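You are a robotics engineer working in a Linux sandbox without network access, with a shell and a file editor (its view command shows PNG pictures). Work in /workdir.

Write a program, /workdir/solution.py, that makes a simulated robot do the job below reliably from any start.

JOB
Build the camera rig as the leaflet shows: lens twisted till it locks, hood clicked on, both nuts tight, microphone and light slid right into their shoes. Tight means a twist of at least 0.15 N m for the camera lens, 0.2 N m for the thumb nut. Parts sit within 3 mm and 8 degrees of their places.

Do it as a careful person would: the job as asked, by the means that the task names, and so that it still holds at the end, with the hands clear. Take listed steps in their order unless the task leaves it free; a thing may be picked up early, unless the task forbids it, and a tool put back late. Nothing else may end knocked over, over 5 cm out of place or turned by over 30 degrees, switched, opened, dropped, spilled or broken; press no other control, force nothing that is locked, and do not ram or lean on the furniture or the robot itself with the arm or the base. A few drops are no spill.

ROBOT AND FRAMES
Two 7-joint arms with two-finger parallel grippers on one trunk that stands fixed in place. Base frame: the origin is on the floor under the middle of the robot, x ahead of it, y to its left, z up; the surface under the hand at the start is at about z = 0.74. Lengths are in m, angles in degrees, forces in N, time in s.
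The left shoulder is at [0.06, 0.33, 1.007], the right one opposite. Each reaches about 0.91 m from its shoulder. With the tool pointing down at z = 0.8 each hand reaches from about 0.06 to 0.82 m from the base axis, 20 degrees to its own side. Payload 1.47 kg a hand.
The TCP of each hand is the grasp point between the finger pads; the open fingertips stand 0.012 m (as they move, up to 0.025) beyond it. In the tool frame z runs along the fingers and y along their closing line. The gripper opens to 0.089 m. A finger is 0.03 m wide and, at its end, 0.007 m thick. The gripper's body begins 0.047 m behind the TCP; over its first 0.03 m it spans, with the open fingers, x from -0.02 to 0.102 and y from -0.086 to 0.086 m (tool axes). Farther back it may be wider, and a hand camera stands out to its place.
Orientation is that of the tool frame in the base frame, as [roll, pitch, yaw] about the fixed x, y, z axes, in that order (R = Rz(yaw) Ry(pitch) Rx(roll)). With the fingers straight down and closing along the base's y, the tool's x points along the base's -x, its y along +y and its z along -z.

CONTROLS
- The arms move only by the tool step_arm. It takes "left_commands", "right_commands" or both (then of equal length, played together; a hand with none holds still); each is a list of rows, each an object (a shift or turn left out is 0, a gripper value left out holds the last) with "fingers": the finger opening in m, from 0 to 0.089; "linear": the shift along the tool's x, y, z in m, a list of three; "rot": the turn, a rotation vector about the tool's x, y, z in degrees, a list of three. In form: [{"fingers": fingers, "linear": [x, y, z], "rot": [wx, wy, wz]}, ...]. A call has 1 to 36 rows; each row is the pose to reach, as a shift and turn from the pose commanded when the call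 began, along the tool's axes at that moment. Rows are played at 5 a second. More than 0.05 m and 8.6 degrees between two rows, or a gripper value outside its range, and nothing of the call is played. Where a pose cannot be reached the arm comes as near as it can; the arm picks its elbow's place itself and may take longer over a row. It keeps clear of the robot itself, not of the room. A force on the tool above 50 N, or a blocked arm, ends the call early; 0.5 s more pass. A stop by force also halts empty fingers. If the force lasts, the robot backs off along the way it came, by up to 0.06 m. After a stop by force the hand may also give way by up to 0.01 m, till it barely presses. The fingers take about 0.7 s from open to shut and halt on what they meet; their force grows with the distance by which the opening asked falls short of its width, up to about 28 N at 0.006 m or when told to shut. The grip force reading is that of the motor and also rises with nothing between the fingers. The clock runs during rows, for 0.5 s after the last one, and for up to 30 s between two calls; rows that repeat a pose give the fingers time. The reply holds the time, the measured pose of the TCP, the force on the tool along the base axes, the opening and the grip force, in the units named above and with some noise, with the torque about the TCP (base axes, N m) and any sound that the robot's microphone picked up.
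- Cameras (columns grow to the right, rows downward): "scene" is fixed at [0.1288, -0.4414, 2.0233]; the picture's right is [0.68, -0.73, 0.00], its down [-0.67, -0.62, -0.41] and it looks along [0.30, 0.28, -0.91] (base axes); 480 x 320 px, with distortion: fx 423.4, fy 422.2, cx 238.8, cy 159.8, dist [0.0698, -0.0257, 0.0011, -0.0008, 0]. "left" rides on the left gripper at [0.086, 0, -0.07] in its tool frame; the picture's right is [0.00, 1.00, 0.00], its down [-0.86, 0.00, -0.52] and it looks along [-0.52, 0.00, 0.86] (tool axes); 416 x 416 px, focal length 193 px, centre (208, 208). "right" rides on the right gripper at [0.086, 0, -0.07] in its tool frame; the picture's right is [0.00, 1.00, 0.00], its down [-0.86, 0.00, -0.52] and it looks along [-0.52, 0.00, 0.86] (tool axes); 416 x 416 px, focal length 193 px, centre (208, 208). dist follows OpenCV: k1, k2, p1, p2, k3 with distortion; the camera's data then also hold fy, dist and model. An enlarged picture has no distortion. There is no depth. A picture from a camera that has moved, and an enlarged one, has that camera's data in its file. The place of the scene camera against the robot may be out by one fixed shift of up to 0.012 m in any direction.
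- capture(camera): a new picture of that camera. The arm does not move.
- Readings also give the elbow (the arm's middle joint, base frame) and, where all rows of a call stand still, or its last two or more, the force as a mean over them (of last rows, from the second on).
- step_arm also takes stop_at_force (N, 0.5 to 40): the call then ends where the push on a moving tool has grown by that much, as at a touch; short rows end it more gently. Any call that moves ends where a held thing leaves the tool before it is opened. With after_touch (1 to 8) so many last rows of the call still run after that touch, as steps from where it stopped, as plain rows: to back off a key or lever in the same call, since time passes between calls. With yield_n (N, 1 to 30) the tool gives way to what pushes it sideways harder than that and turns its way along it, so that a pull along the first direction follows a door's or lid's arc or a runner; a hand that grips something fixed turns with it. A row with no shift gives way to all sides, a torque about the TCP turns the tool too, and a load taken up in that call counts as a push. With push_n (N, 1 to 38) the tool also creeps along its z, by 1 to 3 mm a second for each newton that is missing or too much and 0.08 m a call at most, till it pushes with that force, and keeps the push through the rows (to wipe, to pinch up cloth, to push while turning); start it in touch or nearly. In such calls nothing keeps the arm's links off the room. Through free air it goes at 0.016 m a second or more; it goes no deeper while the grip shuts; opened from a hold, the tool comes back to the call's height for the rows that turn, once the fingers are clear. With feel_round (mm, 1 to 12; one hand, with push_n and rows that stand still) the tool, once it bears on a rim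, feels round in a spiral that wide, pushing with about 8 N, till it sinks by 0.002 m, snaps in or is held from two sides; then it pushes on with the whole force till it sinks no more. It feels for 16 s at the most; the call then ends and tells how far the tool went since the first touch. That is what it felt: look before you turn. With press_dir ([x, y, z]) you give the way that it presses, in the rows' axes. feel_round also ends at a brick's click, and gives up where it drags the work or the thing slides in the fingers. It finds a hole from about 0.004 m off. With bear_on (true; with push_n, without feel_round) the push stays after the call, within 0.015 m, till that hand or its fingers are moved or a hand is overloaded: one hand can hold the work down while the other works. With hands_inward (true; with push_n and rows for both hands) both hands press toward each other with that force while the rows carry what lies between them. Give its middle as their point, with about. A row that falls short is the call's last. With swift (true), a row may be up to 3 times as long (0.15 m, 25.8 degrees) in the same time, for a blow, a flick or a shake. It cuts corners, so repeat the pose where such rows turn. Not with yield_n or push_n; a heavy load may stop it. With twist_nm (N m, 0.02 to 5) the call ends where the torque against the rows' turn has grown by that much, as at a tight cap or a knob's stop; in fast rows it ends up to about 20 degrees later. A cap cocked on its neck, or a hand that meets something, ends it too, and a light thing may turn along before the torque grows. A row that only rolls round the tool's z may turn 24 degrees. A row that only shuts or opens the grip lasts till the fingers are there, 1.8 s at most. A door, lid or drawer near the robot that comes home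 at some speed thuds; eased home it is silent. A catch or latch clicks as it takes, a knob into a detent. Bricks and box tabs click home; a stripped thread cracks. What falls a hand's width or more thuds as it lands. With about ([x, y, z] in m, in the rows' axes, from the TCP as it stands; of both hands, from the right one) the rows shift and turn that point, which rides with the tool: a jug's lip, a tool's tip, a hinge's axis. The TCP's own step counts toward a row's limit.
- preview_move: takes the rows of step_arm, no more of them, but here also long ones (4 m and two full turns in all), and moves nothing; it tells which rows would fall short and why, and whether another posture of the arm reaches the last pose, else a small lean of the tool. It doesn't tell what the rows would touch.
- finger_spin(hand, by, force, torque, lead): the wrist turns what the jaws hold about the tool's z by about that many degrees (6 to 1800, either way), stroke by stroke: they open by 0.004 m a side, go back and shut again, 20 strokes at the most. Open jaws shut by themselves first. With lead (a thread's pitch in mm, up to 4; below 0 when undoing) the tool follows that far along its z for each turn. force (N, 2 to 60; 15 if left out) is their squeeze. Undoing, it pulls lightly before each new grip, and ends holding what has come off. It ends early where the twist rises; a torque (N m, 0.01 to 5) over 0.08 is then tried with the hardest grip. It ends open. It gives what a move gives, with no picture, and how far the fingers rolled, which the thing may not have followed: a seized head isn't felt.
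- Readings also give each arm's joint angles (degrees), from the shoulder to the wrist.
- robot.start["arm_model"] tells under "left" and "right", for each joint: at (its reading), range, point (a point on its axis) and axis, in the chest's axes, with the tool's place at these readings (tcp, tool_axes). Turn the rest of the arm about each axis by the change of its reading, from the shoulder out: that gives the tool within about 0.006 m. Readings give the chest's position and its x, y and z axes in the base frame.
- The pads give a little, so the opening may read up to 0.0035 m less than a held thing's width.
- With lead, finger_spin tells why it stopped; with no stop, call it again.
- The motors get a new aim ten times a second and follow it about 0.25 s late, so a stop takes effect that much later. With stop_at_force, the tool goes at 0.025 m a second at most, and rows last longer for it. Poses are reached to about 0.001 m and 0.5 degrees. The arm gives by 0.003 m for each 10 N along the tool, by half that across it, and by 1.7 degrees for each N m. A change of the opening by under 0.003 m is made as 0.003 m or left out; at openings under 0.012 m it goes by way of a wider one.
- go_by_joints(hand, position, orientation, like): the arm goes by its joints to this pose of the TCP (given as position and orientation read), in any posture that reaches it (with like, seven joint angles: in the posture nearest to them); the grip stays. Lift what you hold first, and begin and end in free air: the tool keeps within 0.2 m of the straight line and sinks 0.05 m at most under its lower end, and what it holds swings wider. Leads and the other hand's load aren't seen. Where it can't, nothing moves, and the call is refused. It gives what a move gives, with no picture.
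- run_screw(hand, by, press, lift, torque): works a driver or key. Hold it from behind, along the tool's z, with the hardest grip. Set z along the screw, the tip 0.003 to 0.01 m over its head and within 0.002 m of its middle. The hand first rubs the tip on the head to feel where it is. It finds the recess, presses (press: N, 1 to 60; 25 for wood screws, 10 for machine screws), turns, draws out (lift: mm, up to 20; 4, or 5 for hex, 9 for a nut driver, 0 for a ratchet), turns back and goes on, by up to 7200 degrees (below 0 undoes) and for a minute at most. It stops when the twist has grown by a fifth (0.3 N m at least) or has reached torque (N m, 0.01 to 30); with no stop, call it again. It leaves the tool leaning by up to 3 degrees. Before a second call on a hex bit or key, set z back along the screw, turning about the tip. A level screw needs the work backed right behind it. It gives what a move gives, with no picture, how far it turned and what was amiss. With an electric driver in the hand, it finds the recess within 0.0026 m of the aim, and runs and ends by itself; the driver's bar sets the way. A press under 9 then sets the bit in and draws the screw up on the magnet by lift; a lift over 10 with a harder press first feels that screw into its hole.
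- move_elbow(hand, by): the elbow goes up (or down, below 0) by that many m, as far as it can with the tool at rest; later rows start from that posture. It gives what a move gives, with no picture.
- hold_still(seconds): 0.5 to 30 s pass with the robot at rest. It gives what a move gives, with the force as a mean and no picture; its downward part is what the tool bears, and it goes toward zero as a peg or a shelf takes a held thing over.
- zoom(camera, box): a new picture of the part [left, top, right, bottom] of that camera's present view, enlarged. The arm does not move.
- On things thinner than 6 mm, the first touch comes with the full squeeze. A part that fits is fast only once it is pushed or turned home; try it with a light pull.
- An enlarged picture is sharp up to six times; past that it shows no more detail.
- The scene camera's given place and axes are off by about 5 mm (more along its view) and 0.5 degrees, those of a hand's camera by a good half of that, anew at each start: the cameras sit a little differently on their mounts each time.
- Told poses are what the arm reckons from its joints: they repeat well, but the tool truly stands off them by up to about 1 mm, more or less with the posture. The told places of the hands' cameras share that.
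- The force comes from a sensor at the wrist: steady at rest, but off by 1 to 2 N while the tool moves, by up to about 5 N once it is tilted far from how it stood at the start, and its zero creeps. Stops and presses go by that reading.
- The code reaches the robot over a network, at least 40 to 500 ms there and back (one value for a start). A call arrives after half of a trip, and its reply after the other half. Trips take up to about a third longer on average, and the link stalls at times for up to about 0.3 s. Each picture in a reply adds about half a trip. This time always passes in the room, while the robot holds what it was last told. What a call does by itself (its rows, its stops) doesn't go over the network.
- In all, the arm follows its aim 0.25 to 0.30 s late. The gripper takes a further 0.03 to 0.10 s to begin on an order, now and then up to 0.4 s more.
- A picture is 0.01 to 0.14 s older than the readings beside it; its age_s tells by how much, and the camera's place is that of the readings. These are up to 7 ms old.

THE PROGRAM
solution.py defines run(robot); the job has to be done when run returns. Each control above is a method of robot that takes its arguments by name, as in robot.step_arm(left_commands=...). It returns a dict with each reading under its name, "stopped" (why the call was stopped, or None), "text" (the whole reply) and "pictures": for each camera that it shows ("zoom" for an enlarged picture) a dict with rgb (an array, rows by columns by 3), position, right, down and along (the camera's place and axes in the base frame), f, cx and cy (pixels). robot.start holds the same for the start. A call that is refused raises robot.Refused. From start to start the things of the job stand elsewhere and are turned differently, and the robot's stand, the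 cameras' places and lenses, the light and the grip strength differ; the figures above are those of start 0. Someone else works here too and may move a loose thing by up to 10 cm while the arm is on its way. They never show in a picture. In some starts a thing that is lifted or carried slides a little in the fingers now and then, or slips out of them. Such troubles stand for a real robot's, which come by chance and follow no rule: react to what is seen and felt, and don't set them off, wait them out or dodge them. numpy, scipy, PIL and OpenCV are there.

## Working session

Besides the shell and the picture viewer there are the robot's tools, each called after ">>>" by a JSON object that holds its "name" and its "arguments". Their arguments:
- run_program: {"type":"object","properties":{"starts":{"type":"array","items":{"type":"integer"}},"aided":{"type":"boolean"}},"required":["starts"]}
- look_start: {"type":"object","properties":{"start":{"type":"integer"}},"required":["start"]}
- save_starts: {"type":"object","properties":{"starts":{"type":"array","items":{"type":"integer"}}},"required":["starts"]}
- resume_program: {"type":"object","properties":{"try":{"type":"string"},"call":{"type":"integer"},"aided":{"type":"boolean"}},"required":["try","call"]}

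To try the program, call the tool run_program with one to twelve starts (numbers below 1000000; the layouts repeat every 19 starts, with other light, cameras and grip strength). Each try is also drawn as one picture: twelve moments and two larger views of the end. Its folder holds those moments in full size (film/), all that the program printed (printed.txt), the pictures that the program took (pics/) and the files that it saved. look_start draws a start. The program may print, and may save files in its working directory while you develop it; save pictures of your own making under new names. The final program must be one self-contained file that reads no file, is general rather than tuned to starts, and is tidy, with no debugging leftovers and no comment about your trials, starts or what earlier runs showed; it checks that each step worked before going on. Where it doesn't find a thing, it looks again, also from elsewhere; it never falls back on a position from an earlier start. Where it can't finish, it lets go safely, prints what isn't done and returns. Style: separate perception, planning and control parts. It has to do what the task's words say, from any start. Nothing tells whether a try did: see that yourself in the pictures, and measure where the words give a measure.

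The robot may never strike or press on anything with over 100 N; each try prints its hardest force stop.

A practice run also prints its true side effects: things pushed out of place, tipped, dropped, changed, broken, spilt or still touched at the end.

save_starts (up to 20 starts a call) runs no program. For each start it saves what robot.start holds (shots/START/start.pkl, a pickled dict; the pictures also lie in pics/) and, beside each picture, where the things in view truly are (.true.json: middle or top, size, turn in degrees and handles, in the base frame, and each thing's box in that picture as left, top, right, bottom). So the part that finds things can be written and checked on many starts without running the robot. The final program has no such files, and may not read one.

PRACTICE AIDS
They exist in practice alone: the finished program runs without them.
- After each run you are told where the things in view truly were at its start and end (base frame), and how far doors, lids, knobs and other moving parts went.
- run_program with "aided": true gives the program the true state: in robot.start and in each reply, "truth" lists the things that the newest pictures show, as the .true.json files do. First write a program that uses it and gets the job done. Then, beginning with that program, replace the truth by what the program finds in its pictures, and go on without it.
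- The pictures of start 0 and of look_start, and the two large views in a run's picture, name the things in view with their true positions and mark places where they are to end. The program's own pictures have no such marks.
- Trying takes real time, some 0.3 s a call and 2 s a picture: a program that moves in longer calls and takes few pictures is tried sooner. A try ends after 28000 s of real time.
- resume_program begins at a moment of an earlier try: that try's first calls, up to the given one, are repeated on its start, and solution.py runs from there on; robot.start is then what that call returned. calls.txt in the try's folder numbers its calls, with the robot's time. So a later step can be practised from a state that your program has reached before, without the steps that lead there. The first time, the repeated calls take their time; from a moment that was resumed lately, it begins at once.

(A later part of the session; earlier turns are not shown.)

```bash
cd /workdir; ls; ls src; wc -l src/*; cat src/80_job.py
```

```text
build.py
dev
lib.py
log.txt
mont.py
pics
runs
shots
solution.py
src
start0
00_head.py
10_shape.py
15_things.py
30_vision.py
32_fit.py
34_find.py
36_eyes.py
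40_kin.py
45_plan.py
60_arms.py
70_handle.py
80_job.py
   122 src/00_head.py
   155 src/10_shape.py
   378 src/15_things.py
   216 src/30_vision.py
   135 src/32_fit.py
   155 src/34_find.py
   142 src/36_eyes.py
   102 src/40_kin.py
   607 src/45_plan.py
   145 src/60_arms.py
   309 src/70_handle.py
   396 src/80_job.py
  2862 total


# ======================================================================================
# Control: joining parts
# ======================================================================================

class Fitter(Handler):
    """Joins a part to the rig, in one of the ways that the leaflet shows, and checks the joint."""

    LENS_TWIST, NUT_TWIST = 0.28, 0.35
    SPIRAL = [(0.62 * MM * np.sqrt(k) * np.cos(2.4 * k), 0.62 * MM * np.sqrt(k) * np.sin(2.4 * k)) for k in (0, *range(2, 36))]
    CAMERA_HOLDS = tuple(Pinch((x, 19, 22), EZ, 44, (14, 8)) for x in (-45, 45))

    def __init__(self, robot):
        super().__init__(robot)
        self.watching = False
        self.asides = itertools.cycle((0, 0, 0.0012, 0, -0.0012))

    # ---- lining up

    def views_of(self, thing, hand):
        """Pictures of a part and its seat by the hand at work, and by the other one if it is watching."""
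        area = np.vstack([thing.surroundings(), apply(thing.goal(), thing.kind.cloud), thing.host.cloud()])
        views = [self.eyes.look(h, area) for h in ((hand, hand.other) if self.watching else (hand,))]
        if not self.eyes.locate_rig(views):
            self.world.base.lose()
            raise Trouble("the base does not show where it was")
        return views

    def sight(self, thing):
        """Measures a held part and the rig in the same pictures."""
        self.check_load(thing.carrier)
        if not self.eyes.locate_held(self.views_of(thing, thing.carrier), thing):
            raise Trouble(f"the {thing.name} does not show in the fingers")

    def sight_seated(self, thing, hand):
        """Measures a part that was left on the rig; one that has not entered its host counts as loose."""
        if not self.eyes.locate_seated(self.views_of(thing, hand), thing):
            thing.lose()
            raise Trouble(f"the {thing.name} does not show in its place")
        if not thing.has_entered():
            thing.put(thing.pose)
            raise Trouble(f"the {thing.name} is not in its place")

    def post_watch(self, thing, busy):
        """Brings the free hand's camera to a place from which it sees the work from another side."""
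        reach = self.planner.lookout(thing.carrier.other, thing, busy)
        if reach:
            self.enter(reach, 1, alone=False)
        self.watching = reach is not None

    def retake(self, thing):
        """Takes hold of a part whose joint is not finished; gives the hand's reach."""
        reach = self.planner.regrasp(thing)
        if not reach:
            raise Trouble(f"the {thing.name} can't be taken where it is")
        self.enter(reach, 1)
        self.sight_seated(thing, reach.hand)
        where = thing.pose @ reach.twin
        self.arms.glide(reach.hand, [where @ reach.grasp.tool @ shift(z=-back) for back in (0.085, 0.04)], stride=0.01)
        self.close_in(reach.hand, where @ reach.grasp.tool)
        self.grip(thing, reach.hand, reach.grasp)
        thing.take(reach.hand, where)
        return reach

    @contextlib.contextmanager
    def lined_up(self, thing):
        """Brings a part just before its seat, or takes it where it is if it has entered that already.

        Gives the hand and its poses for moves in the seat's frame. After trouble, the hand takes the part
        back the way it came, or leaves it there if it is caught.
        """
        site, fresh, self.watching = rig_site(thing), not thing.fitted, False
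        place = self.bring(thing, site) if fresh else self.retake(thing)
        hand, way = place.hand, site.way

        def tool(move):
            return thing.goal() @ move @ place.twin @ inverse(thing.local)

        if fresh:
            self.carry(place, [tool(move) for move in way])
            self.post_watch(thing, [tool(way[1]), tool(way[-1]), tool(way[-1]) @ shift(z=-0.06), place.poses[0]])
            self.sight(thing)
            self.arms.glide(hand, [tool(way[0])], stride=0.01)
        free = hand.force
        try:
            if fresh:
                self.arms.touch(hand, tool(way[1]), 4)
                self.sight(thing)
                self.arms.settle(hand, tool(way[1]))
            yield hand, tool
        except FAULTS as trouble:
            if thing.carrier is not hand:
                self.withdraw(hand)
            elif any(self.arms.touch(hand, tool(move), 4) for move in way[1::-1]) and thing.has_entered():
                self.arms.relax(hand, free)
                self.let_go(thing, hand, thing.host)
            elif isinstance(trouble, WrongEnd):
                thing.put(thing.pose @ thing.kind.end_over, hand)
            raise
        self.confirm(thing, hand)

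    @contextlib.contextmanager
    def steadied(self, hand, thing, pinches, busy):
        """Has a hand hold a fitted part still while the other hand works at the busy poses."""
        reach = self.planner.steadying(hand, thing, pinches, busy)
        if not reach:
            raise Trouble(f"the {thing.name} can't be held still")
        self.enter(reach, 1, alone=False)
        self.close_in(hand, reach.poses[-1])
        self.grip(thing, hand, reach.grasp)
        self.watching = True
        try:
            yield
        finally:
            self.watching = False
            self.withdraw(hand)
            self.rise(hand)

    # ---- pushing and checking

    def slide_home(self, thing, hand, target, force=5):
        """Moves a part straight into a loose seat till it bears there; on the rim, it feels for the way in."""
        direction, free = -thing.goal()[:3, :3] @ unit(thing.entry), hand.force
        for search in (3, 3, 5, None):
            short = (target - hand.pose)[:3, 3] @ direction
            touched = self.arms.touch(hand, moved(hand.aim, (max(short, 0) + 0.007) * direction), force)
            self.check_load(hand)
            short = (target - hand.pose)[:3, 3] @ direction
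            if -0.004 < short < 0.002 and (touched or (free - hand.force) @ direction > 1.5):
                return
            if short < 0 or not search:
                break
            self.arms.press(hand, direction, 8, feel_round=search)
            self.arms.relax(hand, free)
        raise Trouble(f"the {thing.name} did not go into its place")

    def taps(self, thing, hand, tool, start, enough, force):
        """Eases a part in where a firm push would shift the rig: after each tap on the rim it tries beside that.

        Yields whenever the part seems to be in: near enough its seat, or clearly deeper than on the rim.
        """
        outside, tried, step = tool(shift(z=start)), [], 0.0022
        if thing.has_entered():
            yield
        for aside in self.SPIRAL:
            if tried and tried[-1][0] - tried[0][0] > step:
                aside = tried.pop(0)[1]
            self.arms.glide(hand, [outside], stride=0.003)
            self.arms.settle(hand, tool(shift(*aside, start)))
            outside = hand.aim
            self.arms.touch(hand, moved(outside, -0.014 * thing.goal()[:3, 2]), force, 0.001)
            self.check_load(hand)
            level = thing.misfit()[0]
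            if level < enough or tried and level < tried[-1][0] - step:
                yield
            else:
                tried = sorted(tried + [(level, aside)])
        raise Trouble(f"the {thing.name} did not go into its place")

    def shove(self, hand, direction, free, limit, step, steps):
        """Pushes step by step, giving way sideways, till a catch is heard or the push reaches a limit."""
        catches = self.arms.catches
        for _ in range(steps):
            load = hand.force - free
            if self.arms.catches > catches or -load @ direction > limit:
                break
            self.arms.nudge(hand, step * direction + 0.2 * MM * (load - (load @ direction) * direction))

    def holds_fast(self, hand, direction, free):
        """Tries a joint with a light pull."""
        start = hand.aim
        for _ in range(3):
            self.arms.nudge(hand, 0.002 * direction)
            if (free - hand.force) @ direction > 2:
                self.arms.nudge(hand, (start - hand.aim)[:3, 3])
                return True
        return False

    def confirm(self, thing, hand):
        """Checks in pictures that a part sits in its place."""
        self.sight_seated(thing, hand)
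        if not thing.is_home():
            raise Trouble(f"the {thing.name} is not all the way in")
        thing.local, thing.done = thing.seat, True

    # ---- the kinds of joint

    def drop_in(self, thing):
        """Lowers a part into its brackets or over the posts."""
        with self.lined_up(thing) as (hand, tool):
            free = hand.force
            self.slide_home(thing, hand, tool(np.eye(4)))
            self.arms.relax(hand, free * (1, 1, 0))
            self.let_go(thing, hand, thing.host)

    def twist_on(self, lens):
        """Pushes the lens into the mount and turns it clockwise, stroke by stroke, till it is tight."""
        with self.lined_up(lens) as (hand, tool):
            free = hand.force
            for _ in self.taps(lens, hand, tool, 0.008, 0.0022, 2.5):
                centre, axis = lens.pose[:3, 3], lens.pose[:3, 2]
                self.shove(hand, -axis, free, 1.0, 0.0007, 2)
                start = hand.aim
                if self.twist(hand, centre, axis) or self.holds_fast(hand, axis, free):
                    break
            lens.put(lens.goal(), lens.host)
            for _ in range(5):
                self.arms.set_fingers(hand, lens.width + 0.01)
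                self.arms.glide(hand, [start], sweep=5)
                self.grip(lens, hand, grasps_of(lens.kind)[0])
                if self.twist(hand, centre, axis):
                    return self.let_go(lens, hand, lens.host)
            raise Trouble("the lens did not lock")

    def twist(self, hand, centre, axis):
        """One clockwise stroke about an axis, slow where the torque rises; tells whether it came tight."""
        def turn_by(degrees):
            self.arms.play(hand, [turn_about(centre, axis, -degrees) @ hand.aim] * 4)
            return hand.moment(centre, axis)

        slack = turn_by(0)
        stroke = [turn_about(centre, axis, -degrees) @ hand.aim for degrees in range(2, 41, 2)]
        if not self.arms.play(hand, stroke + stroke[-1:] * 2, twist_nm=0.15):
            return False
        return any(turn_by(1.5) - slack > self.LENS_TWIST for _ in range(10))

    def click_on(self, hood):
        """Pushes the hood onto the lens till it clicks, while the other hand holds the camera."""
        with self.lined_up(hood) as (hand, tool):
            with self.steadied(hand.other, self.world.things["camera"], self.CAMERA_HOLDS, [tool(np.eye(4))]):
                if not hood.has_entered():
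                    self.sight(hood)
                    self.arms.settle(hand, tool(shift(z=0.009)))
                free, inward, catches = hand.force, -hood.goal()[:3, 2], self.arms.catches
                self.slide_home(hood, hand, tool(shift(z=0.001)))
                if self.arms.catches == catches:
                    self.shove(hand, inward, free, 32, 0.003, 9)
                self.arms.relax(hand, free)
                if self.arms.catches == catches and not self.holds_fast(hand, -inward, free):
                    raise WrongEnd("the hood does not click with this end")
                self.let_go(hood, hand, hood.host)

    def screw_on(self, nut):
        """Sets a nut on its post's thread and spins it down tight."""
        with self.lined_up(nut) as (hand, tool):
            free = hand.force
            next(self.taps(nut, hand, tool, 0.016, 0.0085, 4))
            self.arms.relax(hand, free, 1.2)
            if nut.misfit()[0] < 0.004 and not self.holds_fast(hand, EZ, free):
                raise WrongEnd(f"the {nut.name} does not take the thread with this end")
            nut.put(nut.goal(), nut.host)
            if not any(self.arms.spin(hand, 900, self.NUT_TWIST, 1.15) for _ in range(5)):
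                raise Trouble(f"the {nut.name} did not come tight")
            self.back_off(hand)

    def slide_in(self, thing):
        """Sets a foot on the bar, toe first, and slides it along that into its shoe, up to the stop.

        It is let go even if it sticks: standing by itself sets it straight for the next try.
        """
        with self.lined_up(thing) as (hand, tool):
            free, along = hand.force, thing.goal()[:3, 1]
            if not thing.has_entered():
                start = shift(next(self.asides), -0.0235, 0) @ turn_about((0, 0.01, 0), EX, -1)
                self.arms.settle(hand, tool(raised(start, 0.004)))
                if not self.arms.touch(hand, tool(raised(start, -0.005)), 2, 0.002):
                    raise Trouble(f"the {thing.name} did not meet the bar")
                self.arms.nudge(hand, -0.0006 * EZ)
            self.arms.touch(hand, moved(hand.aim, (thing.misfit()[0] + 0.0055) * along), 5, 0.002)
            self.shove(hand, along, free, 4.5, 0.0015, 16)
            self.arms.relax(hand, free)
            self.check_load(hand)
            self.let_go(thing, hand, thing.host)

    def slot_in(self, thing):
        """Lays the filter against the light's face and slides it down that into the slot."""
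        with self.lined_up(thing) as (hand, tool):
            if not thing.has_entered():
                self.arms.touch(hand, tool(shift(0, -0.003, 0.0375)), 4, 0.002)
                self.arms.touch(hand, tool(shift(0, 0.002, 0.0375)), 1.5, 0.001)
            self.slide_home(thing, hand, tool(np.eye(4)), 4)
            self.let_go(thing, hand, thing.host)


# ======================================================================================
# The job
# ======================================================================================

class Builder(Fitter):
    """Works through the leaflet; after trouble it goes on with the first step that is not done."""

    TRIES = 7

    def __init__(self, robot):
        super().__init__(robot)
        self.base_site, self.way_made, self.failures = None, False, collections.Counter()
        self.leaflet = [(self.world.things[name], join) for name, join in [
            ("battery", self.drop_in), ("camera", self.drop_in), ("lens", self.twist_on), ("hood", self.click_on),
            ("left grip", self.drop_in), ("right grip", self.drop_in), ("bar", self.drop_in),
            ("left nut", self.screw_on), ("right nut", self.screw_on),
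            ("microphone", self.slide_in), ("light", self.slide_in), ("filter", self.slot_in)]]

    def next_step(self):
        """The thing to deal with next and how; None when all parts are on."""
        base = self.world.base
        if self.base_site:
            return base, self.place_base
        if self.world.things["camera"].done and not self.way_made:
            return base, self.make_way
        return next(((thing, join) for thing, join in self.leaflet if not thing.done), None)

    def place_base(self, base):
        """Brings the base to where the arms can build on it; it is lifted only to be turned."""
        distance, angle = difference(base.pose, self.base_site.seat)
        if distance > 0.008 and not base.carrier:
            self.slide_to(base, table_site(moved(base.pose, (self.base_site.seat - base.pose)[:3, 3])))
        if angle > 20 or base.carrier:
            self.set_down(base, self.base_site)
        self.base_site = None

    def make_way(self, _):
        """Sets aside the parts that would hinder the work, or that the growing rig would hem in."""
        for listing in (self.planner.in_the_way, self.planner.hemmed_in):
            for thing in listing():
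                any(self.attempt(thing, self.set_aside) for _ in range(2))
        self.way_made = True

    def attempt(self, thing, step):
        """Tries a step once, with the hands free of other things; tells whether it worked."""
        try:
            for load in map(self.world.load, self.world.hands):
                if load and (load is not thing or self.failures[thing] % 3 == 2):
                    self.set_aside(load)
            for needed in (self.world.base, thing):
                self.find(needed)
            step(thing)
            return True
        except FAULTS as trouble:
            print(f"{thing.name}: {trouble}")
            self.recover()
            return False

    def recover(self):
        """Gets the hands into free air after trouble, and shuns the pose at which it came."""
        if self.last_reach:
            self.planner.shunned.append((self.last_reach.hand, self.last_reach.poses[-1]))
        for hand in self.world.hands:
            with contextlib.suppress(Trouble):
                self.check_load(hand)
            with contextlib.suppress(Trouble):
                if not self.world.load(hand) and hand.pose[2, 3] < GATE_Z - 0.1:
                    self.withdraw(hand)
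                self.rise(hand)

    def build(self):
        self.survey()
        self.base_site = self.planner.base_site()
        while step := self.next_step() or self.inspect():
            self.work(*step)

    def inspect(self):
        """Looks the finished rig over; gives the step that has to be done again, if any."""
        self.eyes.review(self.scan(self.world.base.middle()))
        self.failures.update(thing for thing, _ in self.leaflet if not thing.done)
        return self.next_step()

    def work(self, thing, step):
        self.world.pair_up()
        if self.failures[thing] >= self.TRIES:
            raise Trouble(f"giving up on the {thing.name}")
        if not self.attempt(thing, step):
            self.failures[thing] += 1

    def leave(self):
        """Sets down what is still held and takes the hands away."""
        for hand, way in itertools.product(self.world.hands, (self.set_aside, self.set_aside, self.put_down)):
            try:
                if self.world.load(hand):
                    way(self.world.load(hand))
            except FAULTS:
                self.recover()
        for hand in self.world.hands:
            with contextlib.suppress(Trouble):
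                self.make_room(hand)


def run(robot):
    builder = Builder(robot)
    try:
        builder.build()
    except FAULTS as trouble:
        print(trouble)
    builder.leave()
    undone = [thing.name for thing, _ in builder.leaflet if not thing.done]
    print("Not done: " + ", ".join(undone) if undone else "The rig is built.")
```

```bash
cd /workdir; tail -80 runs/058_start129/log.txt
```

```text
649 t1713 carry>gl>glide    r [476.2 -21.9 844.1] F[ 1.02 -1.66 -0.86] g3.2  
650 t1714 carry>gl>glide    r [476.6 -19.3 846.7] F[ 0.8 -1.6 -1.1] g3.2  
651 t1714 hand_over>inspect_held>look zoom    
       locate_held filter moved 0.8 mm 0.3 deg [0.98] err[-2.  -3.9  1.5] TILT 101 true 50 
652 t1718 enter>travel>swing go_by_joints   l [ 483.7  104.2 1000.3] F[-1.5  1.4 -0.4] g47.2  
653 t1720 enter>gl>glide    l [483.8 104.4 918.4] F[-1.4  1.8 -0.4] g73.2  
654 t1720 bring>hand_over>look zoom    
655 t1720 bring>hand_over>look zoom    
       locate_held filter moved 19.4 mm 3.5 deg [0.61, 0.58] err[15.5  2.4 -4.9] TILT 104 true 50 
656 t1726 cpu1.8 hand_over>gl>glide    l [501.4  57.1 859.1] F[-1.6  1.7 -0.4] g73.2  
657 t1729 hand_over>close_in>touch  {'stop_at_force': 6}  l [502.5  27.9 831.1] F[-1.7  2.4  0.5] g73.6 stopped in row 10 (left hand): changed by as much as was asked (hand on the other arm) 
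658 t1731 back_off>gl>glide    l [502.4  62.8 866.3] F[-1.5  1.7 -0.4] g73.2  
659 t1732 back_off>gl>glide    l [500.2  63.8 865.8] F[-1.4  1.6 -0.4] g73.2  
## filter: a finger touched something on its way in
660 t1733 recover>withdraw>set_fingers    l [500.4  63.8 866. ] F[-1.38  1.54 -0.41] g83.2  
661 t1735 back_off>gl>glide    l [500.6 107.  908.3] F[-1.5  1.4 -0.6] g83.2  
662 t1738 work>recover>rise    l [500.4 107.5 999.1] F[-1.5  1.7 -0.5] g83.2  
663 t1740 work>recover>rise    r [477.6 -22.2 998.1] F[ 0.9 -1.7 -0.8] g3.2  
       plan filter [('left', 'tilt 30', 'tcp', array([ 0.  ,  9.2 , 68.93]), 'gap 32')] True
664 t1745 cpu1.4 park>travel>swing go_by_joints   l [ 330.8  419.9 1100. ] F[-0.8  0.6  0.1] g83.2  
       low way [1000, 1000, 920, 841, 841] turn 43
       preview every row is in reach
666 t1748 carry>gl>glide    r [466.3 -43.5 838.4] F[ 1.19 -1.86 -0.7 ] g3.2  
667 t1750 carry>gl>glide    r [466.5 -39.7 841.1] F[ 1.2 -1.7 -0.7] g3.2  
668 t1750 hand_over>inspect_held>look zoom    
       STALE filter in hand [11.01 11.51  2.26] tilt 49
       locate_held filter moved 0.2 mm 0.3 deg [0.85] err[10.6 10.9  2.8] TILT 79 true 49 
669 t1752 enter>travel>swing go_by_joints   l [ 524.5  136.5 1000.1] F[-2.   2.  -0.2] g83.2  
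670 t1755 enter>gl>glide    l [524.2 136.5 903.9] F[-1.9  2.   0.1] g36.8  
671 t1755 bring>hand_over>look zoom    
672 t1755 bring>hand_over>look zoom    
       locate_held filter moved 18.0 mm 2.1 deg [0.78] err[ 0.  -3.4 -0.5] TILT 80 true 49 
673 t1759 hand_over>gl>glide    l [492.7  64.1 858.8] F[-1.7  2.  -0.2] g36.8  
674 t1762 hand_over>close_in>touch  {'stop_at_force': 6}  l [486.1  35.3 840.5] F[-1.9  2.8  0.3] g37.2 stopped in row 10 (left hand): changed by as much as was asked 
675 t1764 back_off>gl>glide    l [497.3  76.2 866.8] F[-1.8  2.1 -0.5] g36.8  
## filter: a finger touched something on its way in
676 t1765 recover>withdraw>set_fingers    l [497.3  76.1 866.7] F[-1.82  2.14 -0.4 ] g46.8  
677 t1767 back_off>gl>glide    l [510.7 125.6 897.8] F[-2.   2.1 -0.6] g46.8  
678 t1770 work>recover>rise    l [510.9 125.3 999.6] F[-2.   2.2 -0.4] g46.8  
679 t1772 work>recover>rise    r [467.2 -40.3 998.8] F[ 0.7 -1.5 -0.8] g3.2  
## GAVE UP giving up on the filter
680 t1776 cpu1.0 park>travel>swing go_by_joints   l [ 330.6  420.  1099.4] F[-0.6  1.1 -0.1] g46.8  
       low way [1000, 1000, 924, 847, 847] turn 43
       preview every row is in reach
682 t1779 carry>gl>glide    r [475.8 -22.3 845.2] F[ 1.31 -1.76 -0.89] g3.2  
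683 t1780 carry>gl>glide    r [476.7 -19.1 847.8] F[ 0.8 -1.3 -0.7] g3.2  
684 t1780 hand_over>inspect_held>look zoom    
       locate_held filter moved 0.3 mm 0.2 deg [0.98] err[-1.2 -2.1  0.2] TILT 105 true 50 
685 t1784 enter>travel>swing go_by_joints   l [484.8 104.7 999.4] F[-1.2  1.5 -0.5] g46.8  
686 t1787 enter>gl>glide    l [484.4 104.2 917.6] F[-1.3  1.8 -0.2] g72.8  
687 t1787 bring>hand_over>look zoom    
688 t1787 bring>hand_over>look zoom    
       locate_held filter moved 0.8 mm 1.9 deg [0.61, 0.6] err[-1.9 -2.  -0. ] TILT 106 true 50 
689 t1792 cpu1.7 hand_over>gl>glide    l [483.4  52.  864.8] F[-1.1  1.7 -0.3] g72.8  
690 t1794 hand_over>close_in>touch  {'stop_at_force': 6}  l [484.   20.1 833.7] F[-1.3  1.9 -0.2] g72.8  
691 t1801 hand_over>grip>set_fingers    l [483.9  20.9 833.8] F[-0.17  2.14 -0.04] g63.6  
692 t1802 bring>hand_over>set_fingers    r [476.4 -19.6 847.6] F[ 0.47 -1.74 -0.55] g16.8  
693 t1805 back_off>gl>glide    r [ 476.3 -104.6  932.1] F[ 0.9 -1.5 -0.9] g16.8  
694 t1805 bring>inspect_held>look zoom    
       locate_held filter moved 0.0 mm 0.0 deg [0.35, 0.35, 0.41] err[-0.6 -1.6  0.3] TILT 106 true 50 
695 t1809 cpu1.0 park>travel>rise    r [ 476.4 -104.8 1000.3] F[ 1.1 -1.5 -0.6] g16.8  
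696 t1813 park>travel>swing go_by_joints   r [ 329.9 -419.  1100.1] F[ 0.8 -1.6 -1. ] g16.8  
       low way [833, 833, 817, 801, 801] turn 158
       preview left hand would fall short: row 3, 4, 5, 6 (row 3: joint 7 at its end (1 is at the shoulder); short by 0.053 m and 76.0 degrees; another posture of th
       low way [833, 833, 837, 841, 801] turn 158
       preview left hand would fall short: row 3, 4, 5, 6 (row 3: joint 7 at its end (1 is at the shoulder); short by 0.018 m and 86.0 degrees; another posture of th
       NO LOW WAY after 2
699 t1817 carry>travel>rise    l [ 482.7   20.5 1000.1] F[-1.3  1.7 -0.7] g62.4  
700 t1821 carry>travel>swing go_by_joints   l [410.2 -54.8 999.6] F[-0.7  1.1 -0.5] g62.4  
701 t1824 carry>gl>glide    l [409.7 -55.1 800.4] F[-0.3  1.1 -0.7] g62.4  
702 t1827 set_aside>set_down>touch  {'stop_at_force': np.float64(3.7)}  l [409.9 -55.7 761.2] F[-0.4  1.2 -0.1] g62.4 stopped in row 12 (left hand): changed by as much as was asked 
703 t1829 leave_at>let_go>set_fingers    l [409.9 -55.7 761.2] F[-0.43  1.09 -0.18] g72.4  
704 t1831 back_off>gl>glide    l [409.9 -55.2 821. ] F[-0.4  1.3 -0.4] g72.4  
705 t1831 set_down>leave_at>look zoom    
       locate filter moved 0.0 mm 0.0 deg [0.38, 0.31] err[ 0.   2.  -0.4] 
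706 t1833 recover>withdraw>set_fingers    l [409.8 -55.1 820.8] F[-0.52  1.21 -0.44] g82.4  
707 t1835 back_off>gl>glide    l [409.7 -55.  880.7] F[-0.3  1.  -0.5] g82.4  
708 t1838 leave>recover>rise    l [ 410.3  -55.1 1000. ] F[-0.5  1.  -0.2] g82.4  
709 t1840 park>travel>swing go_by_joints   l [ 331.3  418.8 1099.5] F[-0.6  1.3 -0.2] g82.4  
## real 1671 cpu 325
```

```bash
cd /workdir; grep -n "^##\|filter" runs/058_start129/log.txt | head -120 | cut -c1-220
```

```text
1:TO DROP [np.str_('left grip'), np.str_('microphone'), np.str_('light'), np.str_('filter')]
55:       find filter 0.54 (array([ 586.67, -322.1 ,  743.81]), 79, np.float64(1.0))
310:## left grip: DROP
580:## microphone: DROP
670:## light: DROP
686:       review battery 224 0.86[-0.2  0.3  1.3]; microphone 524 0.94[-0.1  0.3  0.2]; filter 336 0.67
735:       plan filter [('right', 'tilt 1', 'tcp', array([ 0.  ,  0.  , 70.97]), 'gap 21'), ('right', 'tilt 0', 'tcp', array([ 0.  ,  0.  , 70.97]), 'gap 12')] False
741:       locate filter moved 1.8 mm 2.4 deg [0.86] err[ 0.9 -0.5 -0.5] 
744:       locate filter moved 0.5 mm 0.5 deg [0.97] err[ 0.6 -0.5 -0.4] 
749:       locate_held filter moved 0.8 mm 0.2 deg [0.83] err[ 0.8 -1.5 -0.1] 
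753:DROP filter [ 594.03 -268.49  913.94] in base [155.7  -27.42 173.39]
755:## filter: DROP
770:       truly filter [([0.589, -0.268, 0.786], -106.0, 24), ([0.589, -0.268, 0.786], -106.0, 24)]
771:       find filter 0.24 (array([ 589.5 , -262.11,  793.11]), 72, np.float64(-0.8))
772:       find filter 0.28 (array([ 589.3 , -259.73,  798.89]), 73, np.float64(-0.8))
773:       find filter 0.28 (array([ 590.13, -273.46,  760.97]), 77, np.float64(1.0))
774:       find filter 0.01 (array([ 609.43, -162.44,  869.85]), -91, np.float64(1.0))
803:       truly filter [([0.589, -0.268, 0.786], -106.0, 24), ([0.589, -0.268, 0.786], -106.0, 24)]
804:       find filter 0.21 (array([ 590.06, -296.49,  770.88]), -16, np.float64(-0.0))
805:       find filter 0.32 (array([ 582.66, -320.48,  751.74]), 79, np.float64(1.0))
806:       find filter 0.24 (array([ 588.82, -298.69,  757.63]), -102, np.float64(1.0))
807:       find filter 0.00 (array([ 612.8 , -153.59,  864.24]), -91, np.float64(1.0))
808:       plan filter [('right', 'tilt 2', 'tcp', array([ 0.  ,  0.  , 70.97]), 'gap 21'), ('right', 'tilt 0', 'tcp', array([ 0.  ,  0.  , 70.97]), 'gap 12')] False
812:       STALE filter  [ -5.76 -51.73  -4.57] tilt 24
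813:       locate filter moved 18.6 mm 3.8 deg [0.74] err[ -1.1 -32.2  -0.7] TILT 5 true 24 
814:## filter: the filter lies otherwise than planned
816:       plan filter [('right', 'tilt 5', 'tcp', array([ 0.  ,  0.  , 70.97]), 'gap 21'), ('right', 'tilt 0', 'tcp', array([ 0.  ,  0.  , 70.97]), 'gap 12')] False
820:       STALE filter  [ -1.11 -32.2   -0.72] tilt 24
821:       locate filter moved 1.4 mm 2.3 deg [0.64] err[ -0.6 -33.   -0.4] TILT 6 true 24 
824:       locate filter moved 16.2 mm 4.0 deg [0.77] err[ -1.9 -47.4   1.4] TILT 9 true 24 
829:## filter: the fingers did not close on the filter as expected
833:       plan filter [('right', 'tilt 9', 'tcp', array([ 0. ,  0. , 71.4]), 'gap 41'), ('right', 'tilt 0', 'tcp', array([ 0. ,  0. , 71.4]), 'gap 32')] False
837:       STALE filter  [ -1.91 -47.35   1.43] tilt 24
838:       locate filter moved 0.0 mm 0.0 deg [0.45] err[ -1.9 -47.4   1.4] TILT 9 true 24 
839:## filter: the filter is not where it was
853:       truly filter [([0.589, -0.268, 0.786], -106.0, 24), ([0.589, -0.268, 0.786], -106.0, 24)]
854:       find filter 0.22 (array([ 587.86, -265.19,  793.81]), 73, np.float64(-0.8))
855:       find filter 0.25 (array([ 587.4 , -266.67,  798.16]), 74, np.float64(-0.9))
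856:       find filter 0.33 (array([ 581.29, -296.16,  794.3 ]), 90, np.float64(-0.3))
857:       find filter 0.00 None
858:       plan filter [('right', 'tilt 7', 'tcp', array([-32.33,   0.  ,  13.34]), 'gap 21'), ('left', 'tilt 30', 'tcp', array([ 0.  ,  9.2 , 68.93]), 'gap 32')] True
862:       locate filter moved 1.7 mm 0.3 deg [0.92, 0.89] err[-0.6 -1.5  0.1] TILT 109 true 24 
865:       locate filter moved 2.6 mm 1.9 deg [0.97, 0.88] err[-1.2 -1.8  3.4] TILT 108 true 24 
873:       STALE filter in hand [ 0.28 -4.25  1.12] tilt 47
874:       locate_held filter moved 0.5 mm 0.4 deg [0.99] err[-0.2 -5.   1.2] TILT 77 true 47 
879:       locate_held filter moved 0.9 mm 0.9 deg [0.77] err[-1.  -4.8  1.2] TILT 78 true 47 
883:## filter: a finger touched something on its way in
894:       locate_held filter moved 0.8 mm 0.3 deg [0.98] err[-2.  -3.9  1.5] TILT 101 true 50 
899:       locate_held filter moved 19.4 mm 3.5 deg [0.61, 0.58] err[15.5  2.4 -4.9] TILT 104 true 50 
904:## filter: a finger touched something on its way in
909:       plan filter [('left', 'tilt 30', 'tcp', array([ 0.  ,  9.2 , 68.93]), 'gap 32')] True
916:       STALE filter in hand [11.01 11.51  2.26] tilt 49
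917:       locate_held filter moved 0.2 mm 0.3 deg [0.85] err[10.6 10.9  2.8] TILT 79 true 49 
922:       locate_held filter moved 18.0 mm 2.1 deg [0.78] err[ 0.  -3.4 -0.5] TILT 80 true 49 
926:## filter: a finger touched something on its way in
931:## GAVE UP giving up on the filter
938:       locate_held filter moved 0.3 mm 0.2 deg [0.98] err[-1.2 -2.1  0.2] TILT 105 true 50 
943:       locate_held filter moved 0.8 mm 1.9 deg [0.61, 0.6] err[-1.9 -2.  -0. ] TILT 106 true 50 
950:       locate_held filter moved 0.0 mm 0.0 deg [0.35, 0.35, 0.41] err[-0.6 -1.6  0.3] TILT 106 true 50 
965:       locate filter moved 0.0 mm 0.0 deg [0.38, 0.31] err[ 0.   2.  -0.4] 
970:## real 1671 cpu 325
```

```bash
cd /workdir; cat src/70_handle.py; cat src/36_eyes.py
```

```text
# ======================================================================================
# Control: looking for things, taking them and carrying them
# ======================================================================================

class Handler:
    """Moves the hands about and brings things from where they lie to where they are wanted."""

    def __init__(self, robot):
        self.world = World()
        self.arms = Arms(robot, self.world.hands)
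        self.eyes = Eyes(robot, self.world)
        self.planner = Planner(self.world, robot.start)
        self.last_reach = None

    # ---- moving about

    def rise(self, hand):
        """Lifts a hand from where it is into free air, as far as its posture lets it."""
        if hand.pose[2, 3] < GATE_Z - 0.01:
            clear = raised(hand.aim, np.clip(0.86 - hand.aim[2, 3], 0.01, 0.09))
            self.arms.follow(hand, [clear, self.planner.gate(hand, clear)], stride=0.02)
            if hand.pose[2, 3] < GATE_Z - 0.1:
                clear = self.planner.eased(hand)
                self.arms.follow(hand, [clear, self.planner.gate(hand, clear)], stride=0.02)
            self.check_load(hand)

    def back_off(self, hand, distance=0.06):
        self.arms.glide(hand, [hand.aim @ shift(z=-distance)], stride=0.012)

    def withdraw(self, hand):
        """Opens an unladen hand a little and draws it back from whatever it is at."""
        self.arms.set_fingers(hand, min(hand.gap + 0.01, WIDEST))
        self.back_off(hand)

    def travel(self, reach):
        """Takes a hand to the gate of a reach, by way of its home or a middle posture where need be."""
        hand = reach.hand
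        self.rise(hand)
        if np.abs(hand.joints - reach.joints).max() < 8 and difference(hand.aim, reach.poses[0])[0] < MM:
            return
        for route in self.planner.routes(reach):
            try:
                for tool, joints in route:
                    self.arms.swing(hand, tool, joints)
            except Refusal:
                continue
            return self.check_load(hand)
        raise Trouble(f"there is no free way for the {hand.name} arm")

    def park(self, hand):
        self.travel(self.planner.homes[hand])

    def make_room(self, hand):
        """Sends the other hand home; where this one is in its way, it goes home first."""
        try:
            self.park(hand.other)
        except Trouble:
            self.park(hand)
            self.park(hand.other)

    def enter(self, reach, count, alone=True):
        """Takes a hand to the gate of a reach and on through so many of its poses."""
        hand, self.last_reach = reach.hand, reach
        if alone:
            self.make_room(hand)
        self.travel(reach)
        self.arms.glide(hand, reach.poses[:count + 1], stride=0.02, fingers=None if self.world.load(hand) else reach.gap)

    def carry(self, reach, inward):
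        """Takes a laden hand to the first of some poses: low over the things if it can, else by the reach's gate."""
        hand, self.last_reach = reach.hand, reach
        self.make_room(hand)
        ways = self.planner.low_ways(hand, inward[0])
        way = next((way for way in ways if self.arms.can_follow(hand, way + inward[1:])), None)
        if not way:
            self.travel(reach)
        self.arms.glide(hand, way or inward[:1], stride=0.02)
        self.check_load(hand)

    def check_load(self, hand):
        thing = self.world.load(hand)
        if thing and hand.gap < 0.5 * thing.width:
            thing.lose()
            raise Trouble(f"the {thing.name} slipped out of the fingers")

    # ---- looking for things

    def scan(self, near=None):
        """Views of the table from above by the free hands: all of it, or enlarged ones of the part near a point."""
        views = []
        area = None if near is None else (*near[:2], TABLE_Z + 0.03) + 0.15 * np.vstack([np.eye(3)[:2], -np.eye(3)[:2]])
        for hand in self.world.hands:
            for reach in self.planner.stations(hand, near) if not self.world.load(hand) else ():
                self.make_room(hand)
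                self.travel(reach)
                if hand.gap < WIDEST - 0.005:
                    self.arms.set_fingers(hand, WIDEST)
                views.append(self.eyes.look(hand, area))
        return views

    def calibrate(self):
        base, views = self.world.base, []
        for hand in self.world.hands[::-1]:
            self.make_room(hand)
            for reach in self.planner.calibration_tour(hand):
                self.travel(reach)
                views.append(self.eyes.look(hand, base.cloud()))
        return self.eyes.calibrate(views)

    def survey(self):
        """Finds all the parts and the room round them, and measures the hands' cameras on the base."""
        world = self.world
        for _ in range(3):
            views = self.scan()
            self.eyes.search(Chart(views), [world.base], 0.15, 1)
            if world.base.known and self.calibrate():
                break
            world.base.lose()
        else:
            raise Trouble("the base was not found")
        chart = Chart(views)
        self.eyes.search(chart, world.lost(), 0.2, 1)
        for thing in world.lost():
            with contextlib.suppress(Trouble):
                self.find(thing)
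        world.clutter, world.bare = chart.room(world.known())

    def find(self, thing):
        """Looks for a lost thing near its last place, then all over the table."""
        for near, least in ((thing.last_seen, 0.33), (None, 0.3), (thing.last_seen, 0.2)):
            if not thing.known:
                views = self.scan(near)
                self.eyes.review(views)
                self.eyes.search(Chart(views, self.world.known()), self.world.lost(), least)
        if not thing.known:
            raise Trouble(f"the {thing.name} was not found")

    # ---- taking and passing

    def grip(self, thing, hand, grasp):
        """Shuts the fingers on a thing and checks that it is between them."""
        self.arms.set_fingers(hand, 0)
        if abs(hand.gap - grasp.width) > min(0.005, 0.6 * grasp.width):
            self.arms.set_fingers(hand, grasp.opening(0.016))
            self.back_off(hand)
            raise Trouble(f"the fingers did not close on the {thing.name} as expected")

    def close_in(self, hand, tool):
        """The last stretch to a grasp; it ends at a touch."""
        self.arms.touch(hand, tool, 6, 0.005)
        if difference(hand.pose, tool)[0] > 0.004:
            self.back_off(hand, 0.05)
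            raise Trouble("a finger touched something on its way in")

    def take_hold(self, thing, reach):
        """Grips a loose thing, measuring it twice on the way."""
        hand, planned = reach.hand, thing.pose
        self.enter(reach, 1)
        for back in (0.04, 0):
            if not self.eyes.locate([self.eyes.look(hand, thing.surroundings())], thing):
                thing.lose()
                raise Trouble(f"the {thing.name} is not where it was")
            tool = thing.pose @ inverse(planned) @ reach.poses[-1]
            if not self.planner.still_fits(reach, tool):
                raise Trouble(f"the {thing.name} lies otherwise than planned")
            if back:
                self.arms.glide(hand, [tool @ shift(z=-0.085), tool @ shift(z=-back)], stride=0.01)
        self.close_in(hand, tool)
        self.grip(thing, hand, reach.grasp)
        if thing.shape is thing.kind.with_holder:
            self.world.clutter = np.vstack([self.world.clutter, thing.cloud()[thing.cloud()[:, 2] < TABLE_Z + 0.02]])
        thing.take(hand, tool @ inverse(reach.grasp.tool))

    def pick(self, thing, reach):
        self.take_hold(thing, reach)
        self.arms.glide(reach.hand, [raised(reach.hand.aim, 0.03)], stride=0.008)
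        self.check_load(reach.hand)

    def inspect_held(self, thing, needed=True):
        """Measures how a thing lies in its hand."""
        hand = thing.carrier
        if not self.eyes.locate_held([self.eyes.look(hand, thing.surroundings())], thing) and needed:
            raise Trouble(f"the {thing.name} does not show in the fingers")

    def hand_over(self, thing, give, take):
        giver, taker = give.hand, take.hand
        self.carry(give, give.poses[-1:])
        self.inspect_held(thing)
        self.enter(take, 1, alone=False)
        views = [self.eyes.look(hand, thing.surroundings()) for hand in (taker, giver)]
        seen = self.eyes.locate_held(views, thing)
        tool = thing.pose @ take.grasp.tool
        if not seen or clearance(tool, take.gap, gripper_cloud(giver.pose, giver.gap), False) < -0.002:
            raise Trouble(f"the {thing.name} does not lie right for the other hand")
        self.arms.glide(taker, [tool @ shift(z=-0.1), tool @ shift(z=-0.045)], stride=0.012)
        self.close_in(taker, tool)
        self.grip(thing, taker, take.grasp)
        self.arms.set_fingers(giver, give.gap)
        thing.take(taker, tool @ inverse(take.grasp.tool))
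        self.back_off(giver, 0.12)

    def bring(self, thing, site, plan=None):
        """Gets a thing into a hand that can take it to a site; gives that hand's reach."""
        for _ in range(6):
            if not thing.carrier and not plan:
                thing.ground()
            plan = plan or self.planner.transfer(thing, site)
            if not plan:
                self.clear_way(thing, site)
                continue
            (pick, meeting, place), plan = plan, None
            if pick:
                self.pick(thing, pick)
            if meeting:
                self.hand_over(thing, *meeting)
            self.inspect_held(thing, site.exact)
            if np.all(np.less(difference(inverse(thing.local), place.grasp.tool), (0.008, 12))):
                return place
        raise Trouble(f"there is no way to bring the {thing.name} to its place")

    # ---- setting down

    def let_go(self, thing, hand, host=None):
        self.arms.set_fingers(hand, min(thing.width + self.planner.RELEASE_ROOM, WIDEST))
        thing.put(thing.goal() if host else thing.pose, host)
        self.back_off(hand)

    def leave_at(self, thing, hand, where):
        """Lets go of a thing on the table and checks that it stays."""
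        self.let_go(thing, hand)
        thing.put(where)
        if not self.eyes.locate([self.eyes.look(hand, thing.surroundings())], thing):
            thing.lose()
            raise Trouble(f"the {thing.name} did not stay where it was set down")

    def set_down(self, thing, site, plan=None):
        """Stands a thing on the table, lowering it till the table bears it.

        Where the arm can't make up for the thing's swinging in the fingers, the table rights it.
        """
        place = self.bring(thing, site, plan)
        hand = place.hand
        tools = site.tools(Grasp(inverse(thing.local), thing.width), place.twin)
        if not self.planner.postures(hand, tools):
            tools = place.poses[1:]
        self.carry(place, tools)
        weight = max(-hand.force[2], 0)
        for _ in range(3):
            self.arms.touch(hand, raised(tools[-1], -0.006), weight + 3)
            self.check_load(hand)
            if hand.pose[2, 3] < tools[-1][2, 3] + 0.004:
                break
        self.leave_at(thing, hand, site.seat @ place.twin)

    def slide_to(self, thing, site):
        """Slides a loose thing a short way over the table."""
        plan = self.planner.direct(thing, self.planner.holds(thing), site)
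        if not plan:
            raise Trouble(f"the {thing.name} can't be taken where it is")
        self.take_hold(thing, plan[0])
        hand, free = thing.carrier, thing.carrier.force
        self.arms.touch(hand, moved(hand.aim, (site.seat - thing.pose)[:3, 3] * (1.1, 1.1, 0)), 20, 0.002)
        self.arms.relax(hand, free)
        self.leave_at(thing, hand, thing.pose)

    def put_down(self, thing):
        """Lowers a held thing onto free table in the attitude that it has, and lets go."""
        hand = thing.carrier
        self.rise(hand)
        for spot in self.planner.spots(thing)[:1]:
            self.arms.glide(hand, [moved(hand.aim, (*spot - thing.middle()[:2], 0))])
        self.arms.touch(hand, raised(hand.aim, TABLE_Z - 0.005 - thing.cloud()[:, 2].min()), 6, 0.005)
        self.let_go(thing, hand)
        thing.lose()

    def clear_way(self, thing, site):
        """Sets aside what keeps a thing from a site, or else the thing itself, so as to take it another way."""
        blockers = self.planner.blockers(thing, site)
        if not blockers or thing.carrier:
            self.set_aside(thing, None if blockers else site)
        for blocker in blockers:
            self.set_aside(blocker)

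    def set_aside(self, thing, onward=None):
        """Moves a thing to a free spot, as upright as may be; best to one from which it can go on to a site."""
        found = onward and self.planner.stopover(thing, onward) or self.planner.stopover(thing)
        if found:
            self.set_down(thing, *found)
        elif thing.carrier:
            raise Trouble(f"there is no place to set the {thing.name} down")
        else:
            self.drag_out(thing)

    def drag_out(self, thing):
        """Presses on a thing that lies too close to others to be taken, and draws it away from them."""
        found = self.planner.dragging(thing)
        if not found:
            raise Trouble(f"the {thing.name} can't be taken where it is")
        reach, step = found
        self.enter(reach, 2)
        if self.arms.touch(reach.hand, raised(reach.hand.aim, -0.012), 4, 0.002):
            self.arms.nudge(reach.hand, -0.002 * EZ)
            self.arms.touch(reach.hand, moved(reach.hand.aim, step), 10)
        thing.lose()
        self.arms.glide(reach.hand, [raised(reach.hand.aim, 0.008)])
        self.back_off(reach.hand)
        self.find(thing)


class Eyes:
    """Takes pictures with the hands' cameras and keeps the world's poses true to them."""

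    SEEN = 0.5
    NEAR = (2.5, 1.8, 1.2, 0.8)

    def __init__(self, robot, world):
        self.robot, self.world = robot, world
        for hand in world.hands:
            picture = robot.start["pictures"][hand.name]
            hand.mount = inverse(hand.pose) @ camera_pose(picture)
            hand.tint = np.median(np.asarray(picture["rgb"])[-30:-5, 130:-130], (0, 1)) + 8

    def look(self, hand, points=None):
        """A view from a hand: all of its picture, or an enlarged part that holds the points."""
        if points is None:
            picture = self.robot.capture(camera=hand.name)["pictures"][hand.name]
        else:
            wide = self.robot.start["pictures"][hand.name]
            size = len(wide["rgb"])
            seen = apply(inverse(hand.pose @ hand.mount), points)
            pixels = np.clip(seen[:, :2] / np.maximum(seen[:, 2:], 0.02) * wide["f"] + size / 2, 0, size)
            side = int(np.clip(1.15 * np.ptp(pixels, axis=0).max() + 16, 70, size))
            left, top = (int(v) for v in np.clip((pixels.min(0) + pixels.max(0) - side) / 2, 0, size - side))
            picture = self.robot.zoom(camera=hand.name, box=[left, top, left + side, top + side])["pictures"]["zoom"]
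        hand.pose = camera_pose(picture) @ inverse(hand.mount)
        return View(picture, hand, [(gripper_shape(round(h.gap, 3)), h.pose) for h in self.world.hands])

    def fit(self, views, freedom, reaches=NEAR, align=False):
        """Fits a thing together with what is fitted to it."""
        rigid = [Freedom.seated(t) for t in self.world.riders(freedom.thing)]
        return fit_things(views, [freedom, *rigid], reaches, self.world.known(), align=align)

    def track(self, views, thing, freedom, play, span, degrees, doubt=0.08):
        """Fits a thing where it should be and at the likeliest poses round that; gives the support.

        Another pose has to fit better by the doubt to be believed.
        """
        here, things = thing.pose, [thing] + self.world.riders(thing)
        hits = self.fit(views, freedom(thing, play))[None]
        best, where = support(hits), thing.pose
        needed = best + doubt
        for enough in (0.98, 0.9):
            if needed > enough:
                break
            thing.put(where, thing.carrier)
            moves = likely_moves(views, things, self.world.known(), *freedom(thing, play).moves(span, degrees), 5)
            for start in moves @ where:
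                if np.abs(apply(start, thing.kind.cloud) - apply(where, thing.kind.cloud)).max() > 1.5 * MM:
                    thing.put(start, thing.carrier)
                    self.fit(views, freedom(thing, 2.0))
                    found = support(self.fit(views, freedom(thing, 1.0))[None], len(hits))
                    if found > needed:
                        needed, best, where = found, found, thing.pose
        thing.put(where if best > self.SEEN else here, thing.carrier)
        return best

    def locate(self, views, thing):
        """Measures a thing on the table near its known pose, either way round; tells whether it is there."""
        ways, standing = [], np.abs(thing.pose[2, :3]).argmax()
        reversible = thing.kind.fold == 1 or thing.kind.fold == 2 and standing < 2
        for span, degrees in ((14, 12), (6, 4))[:1 + reversible]:
            found = self.track(views, thing, Freedom.resting, 3.0, span, degrees)
            ways.append((found + likeness(views, thing, self.world.known()), found, thing.pose))
            thing.put(turn_about(thing.middle(), thing.pose[:3, standing], 180) @ thing.pose)
        _, found, where = max(ways, key=lambda way: way[0])
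        thing.put(where)
        return found > self.SEEN

    def locate_held(self, views, thing):
        """Measures how a thing lies in the fingers, where it may have slid or swung; tells whether it shows."""
        doubt = 0.2 if len(views) == 1 else 0.08
        found = self.track(views, thing, Freedom.held, 0.7, 14, 30, doubt)
        if found < 0.62:
            found = self.track(views, thing, Freedom.held, 0.7, 40, 24, max(0.2, 0.65 - found))
        return found > self.SEEN or self.track(views, thing, Freedom.askew, 3.0, 6, 8, doubt) > self.SEEN + 0.1

    def locate_rig(self, views):
        """Measures the base with all that is fitted to it, and aligns the views on it; tells whether it shows."""
        base = self.world.base
        base.put(flat_pose(*base.pose[:2, 3], yaw_of(base.pose)))
        seen = self.track(views, base, Freedom.resting, 1.5, 12, 5) > self.SEEN
        if seen:
            for view in views[1:]:
                view.doubt = 2.0
            self.fit(views, Freedom.resting(base, 1.5), (5, 3.5) + self.NEAR, align=True)
        return seen

    def locate_seated(self, views, part):
        """Measures a part at its seat or on its way in; tells whether it shows there."""
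        return self.track(views, part, Freedom.seated, 1.5, 24, 8) > self.SEEN

    def review(self, views):
        """Notes which things, of those that some views should show well, are no longer where they were left."""
        base = self.world.base
        near = nearest_views(views, base.middle(), 4)
        if base.known and len(near) > 1 and not self.locate_rig(near):
            base.lose()
        for thing in self.world.movable():
            near, here = nearest_views(views, thing.middle(), 3), thing.pose
            if len(near) < 2:
                continue
            hits = self.fit(near, (Freedom.seated if thing.fitted else Freedom.resting)(thing, 1.5), (2.5, 2))[None]
            shifted = thing.fitted and not thing.is_home()
            thing.put(here, thing.carrier)
            if len(hits) > 60 and (shifted or support(hits) < 0.45):
                thing.lose()

    def calibrate(self, views):
        """Fits how the cameras truly sit on the hands, from views of the base; tells whether they agree."""
        for reaches in ((13, 10, 7, 4, 3), (4,) + self.NEAR):
            hits = fit_things(views, [Freedom.resting(self.world.base, 5)], reaches, calibrate={v.hand for v in views})
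        return support(hits[None]) > 0.68

    def search(self, chart, things, least, rests=None):
        """Finds lost things in a chart, the large ones first; those that show with too little merit stay lost.

        A thing that has been seen before may also lie on others near that place, or at its seat. One that
        looks the same from both ends is taken to have turned the shorter way.
        """
        for thing in sorted(things, key=lambda t: -t.kind.radius):
            kind, others = thing.kind, self.world.known()
            resting = chart.guesses(kind, kind.rests[:rests])
            found = [chart.verify(thing, others, resting)]
            if found[0][0] < 0.6 and thing.last_seen is not None:
                close = [g for g in resting if np.linalg.norm((apply(g[1], kind.middle) - thing.last_seen)[:2]) < 0.12]
                found += [chart.verify(thing, others, guesses, True)
                          for guesses in (close, chart.guesses(kind, kind.leanings, thing.last_seen))]
                if thing.host in others:
                    found.append(chart.verify(thing, others, [(0.8, thing.goal() @ shift(*s * thing.entry))
                                                              for s in (0, 0.5, 1, 1.4)]))
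            merit, where = max(found, key=lambda f: f[0])
            if merit > least:
                if kind.mirrored and where[:3, 2] @ (thing.pose[:3, 2] + 0.5 * EZ) < 0:
                    where = where @ kind.end_over
                thing.put(where)
                if thing.host in others and thing.has_entered():
                    thing.put(where, thing.host)
            elif merit and thing.last_seen is None:
                thing.last_seen = apply(where, kind.middle)
```

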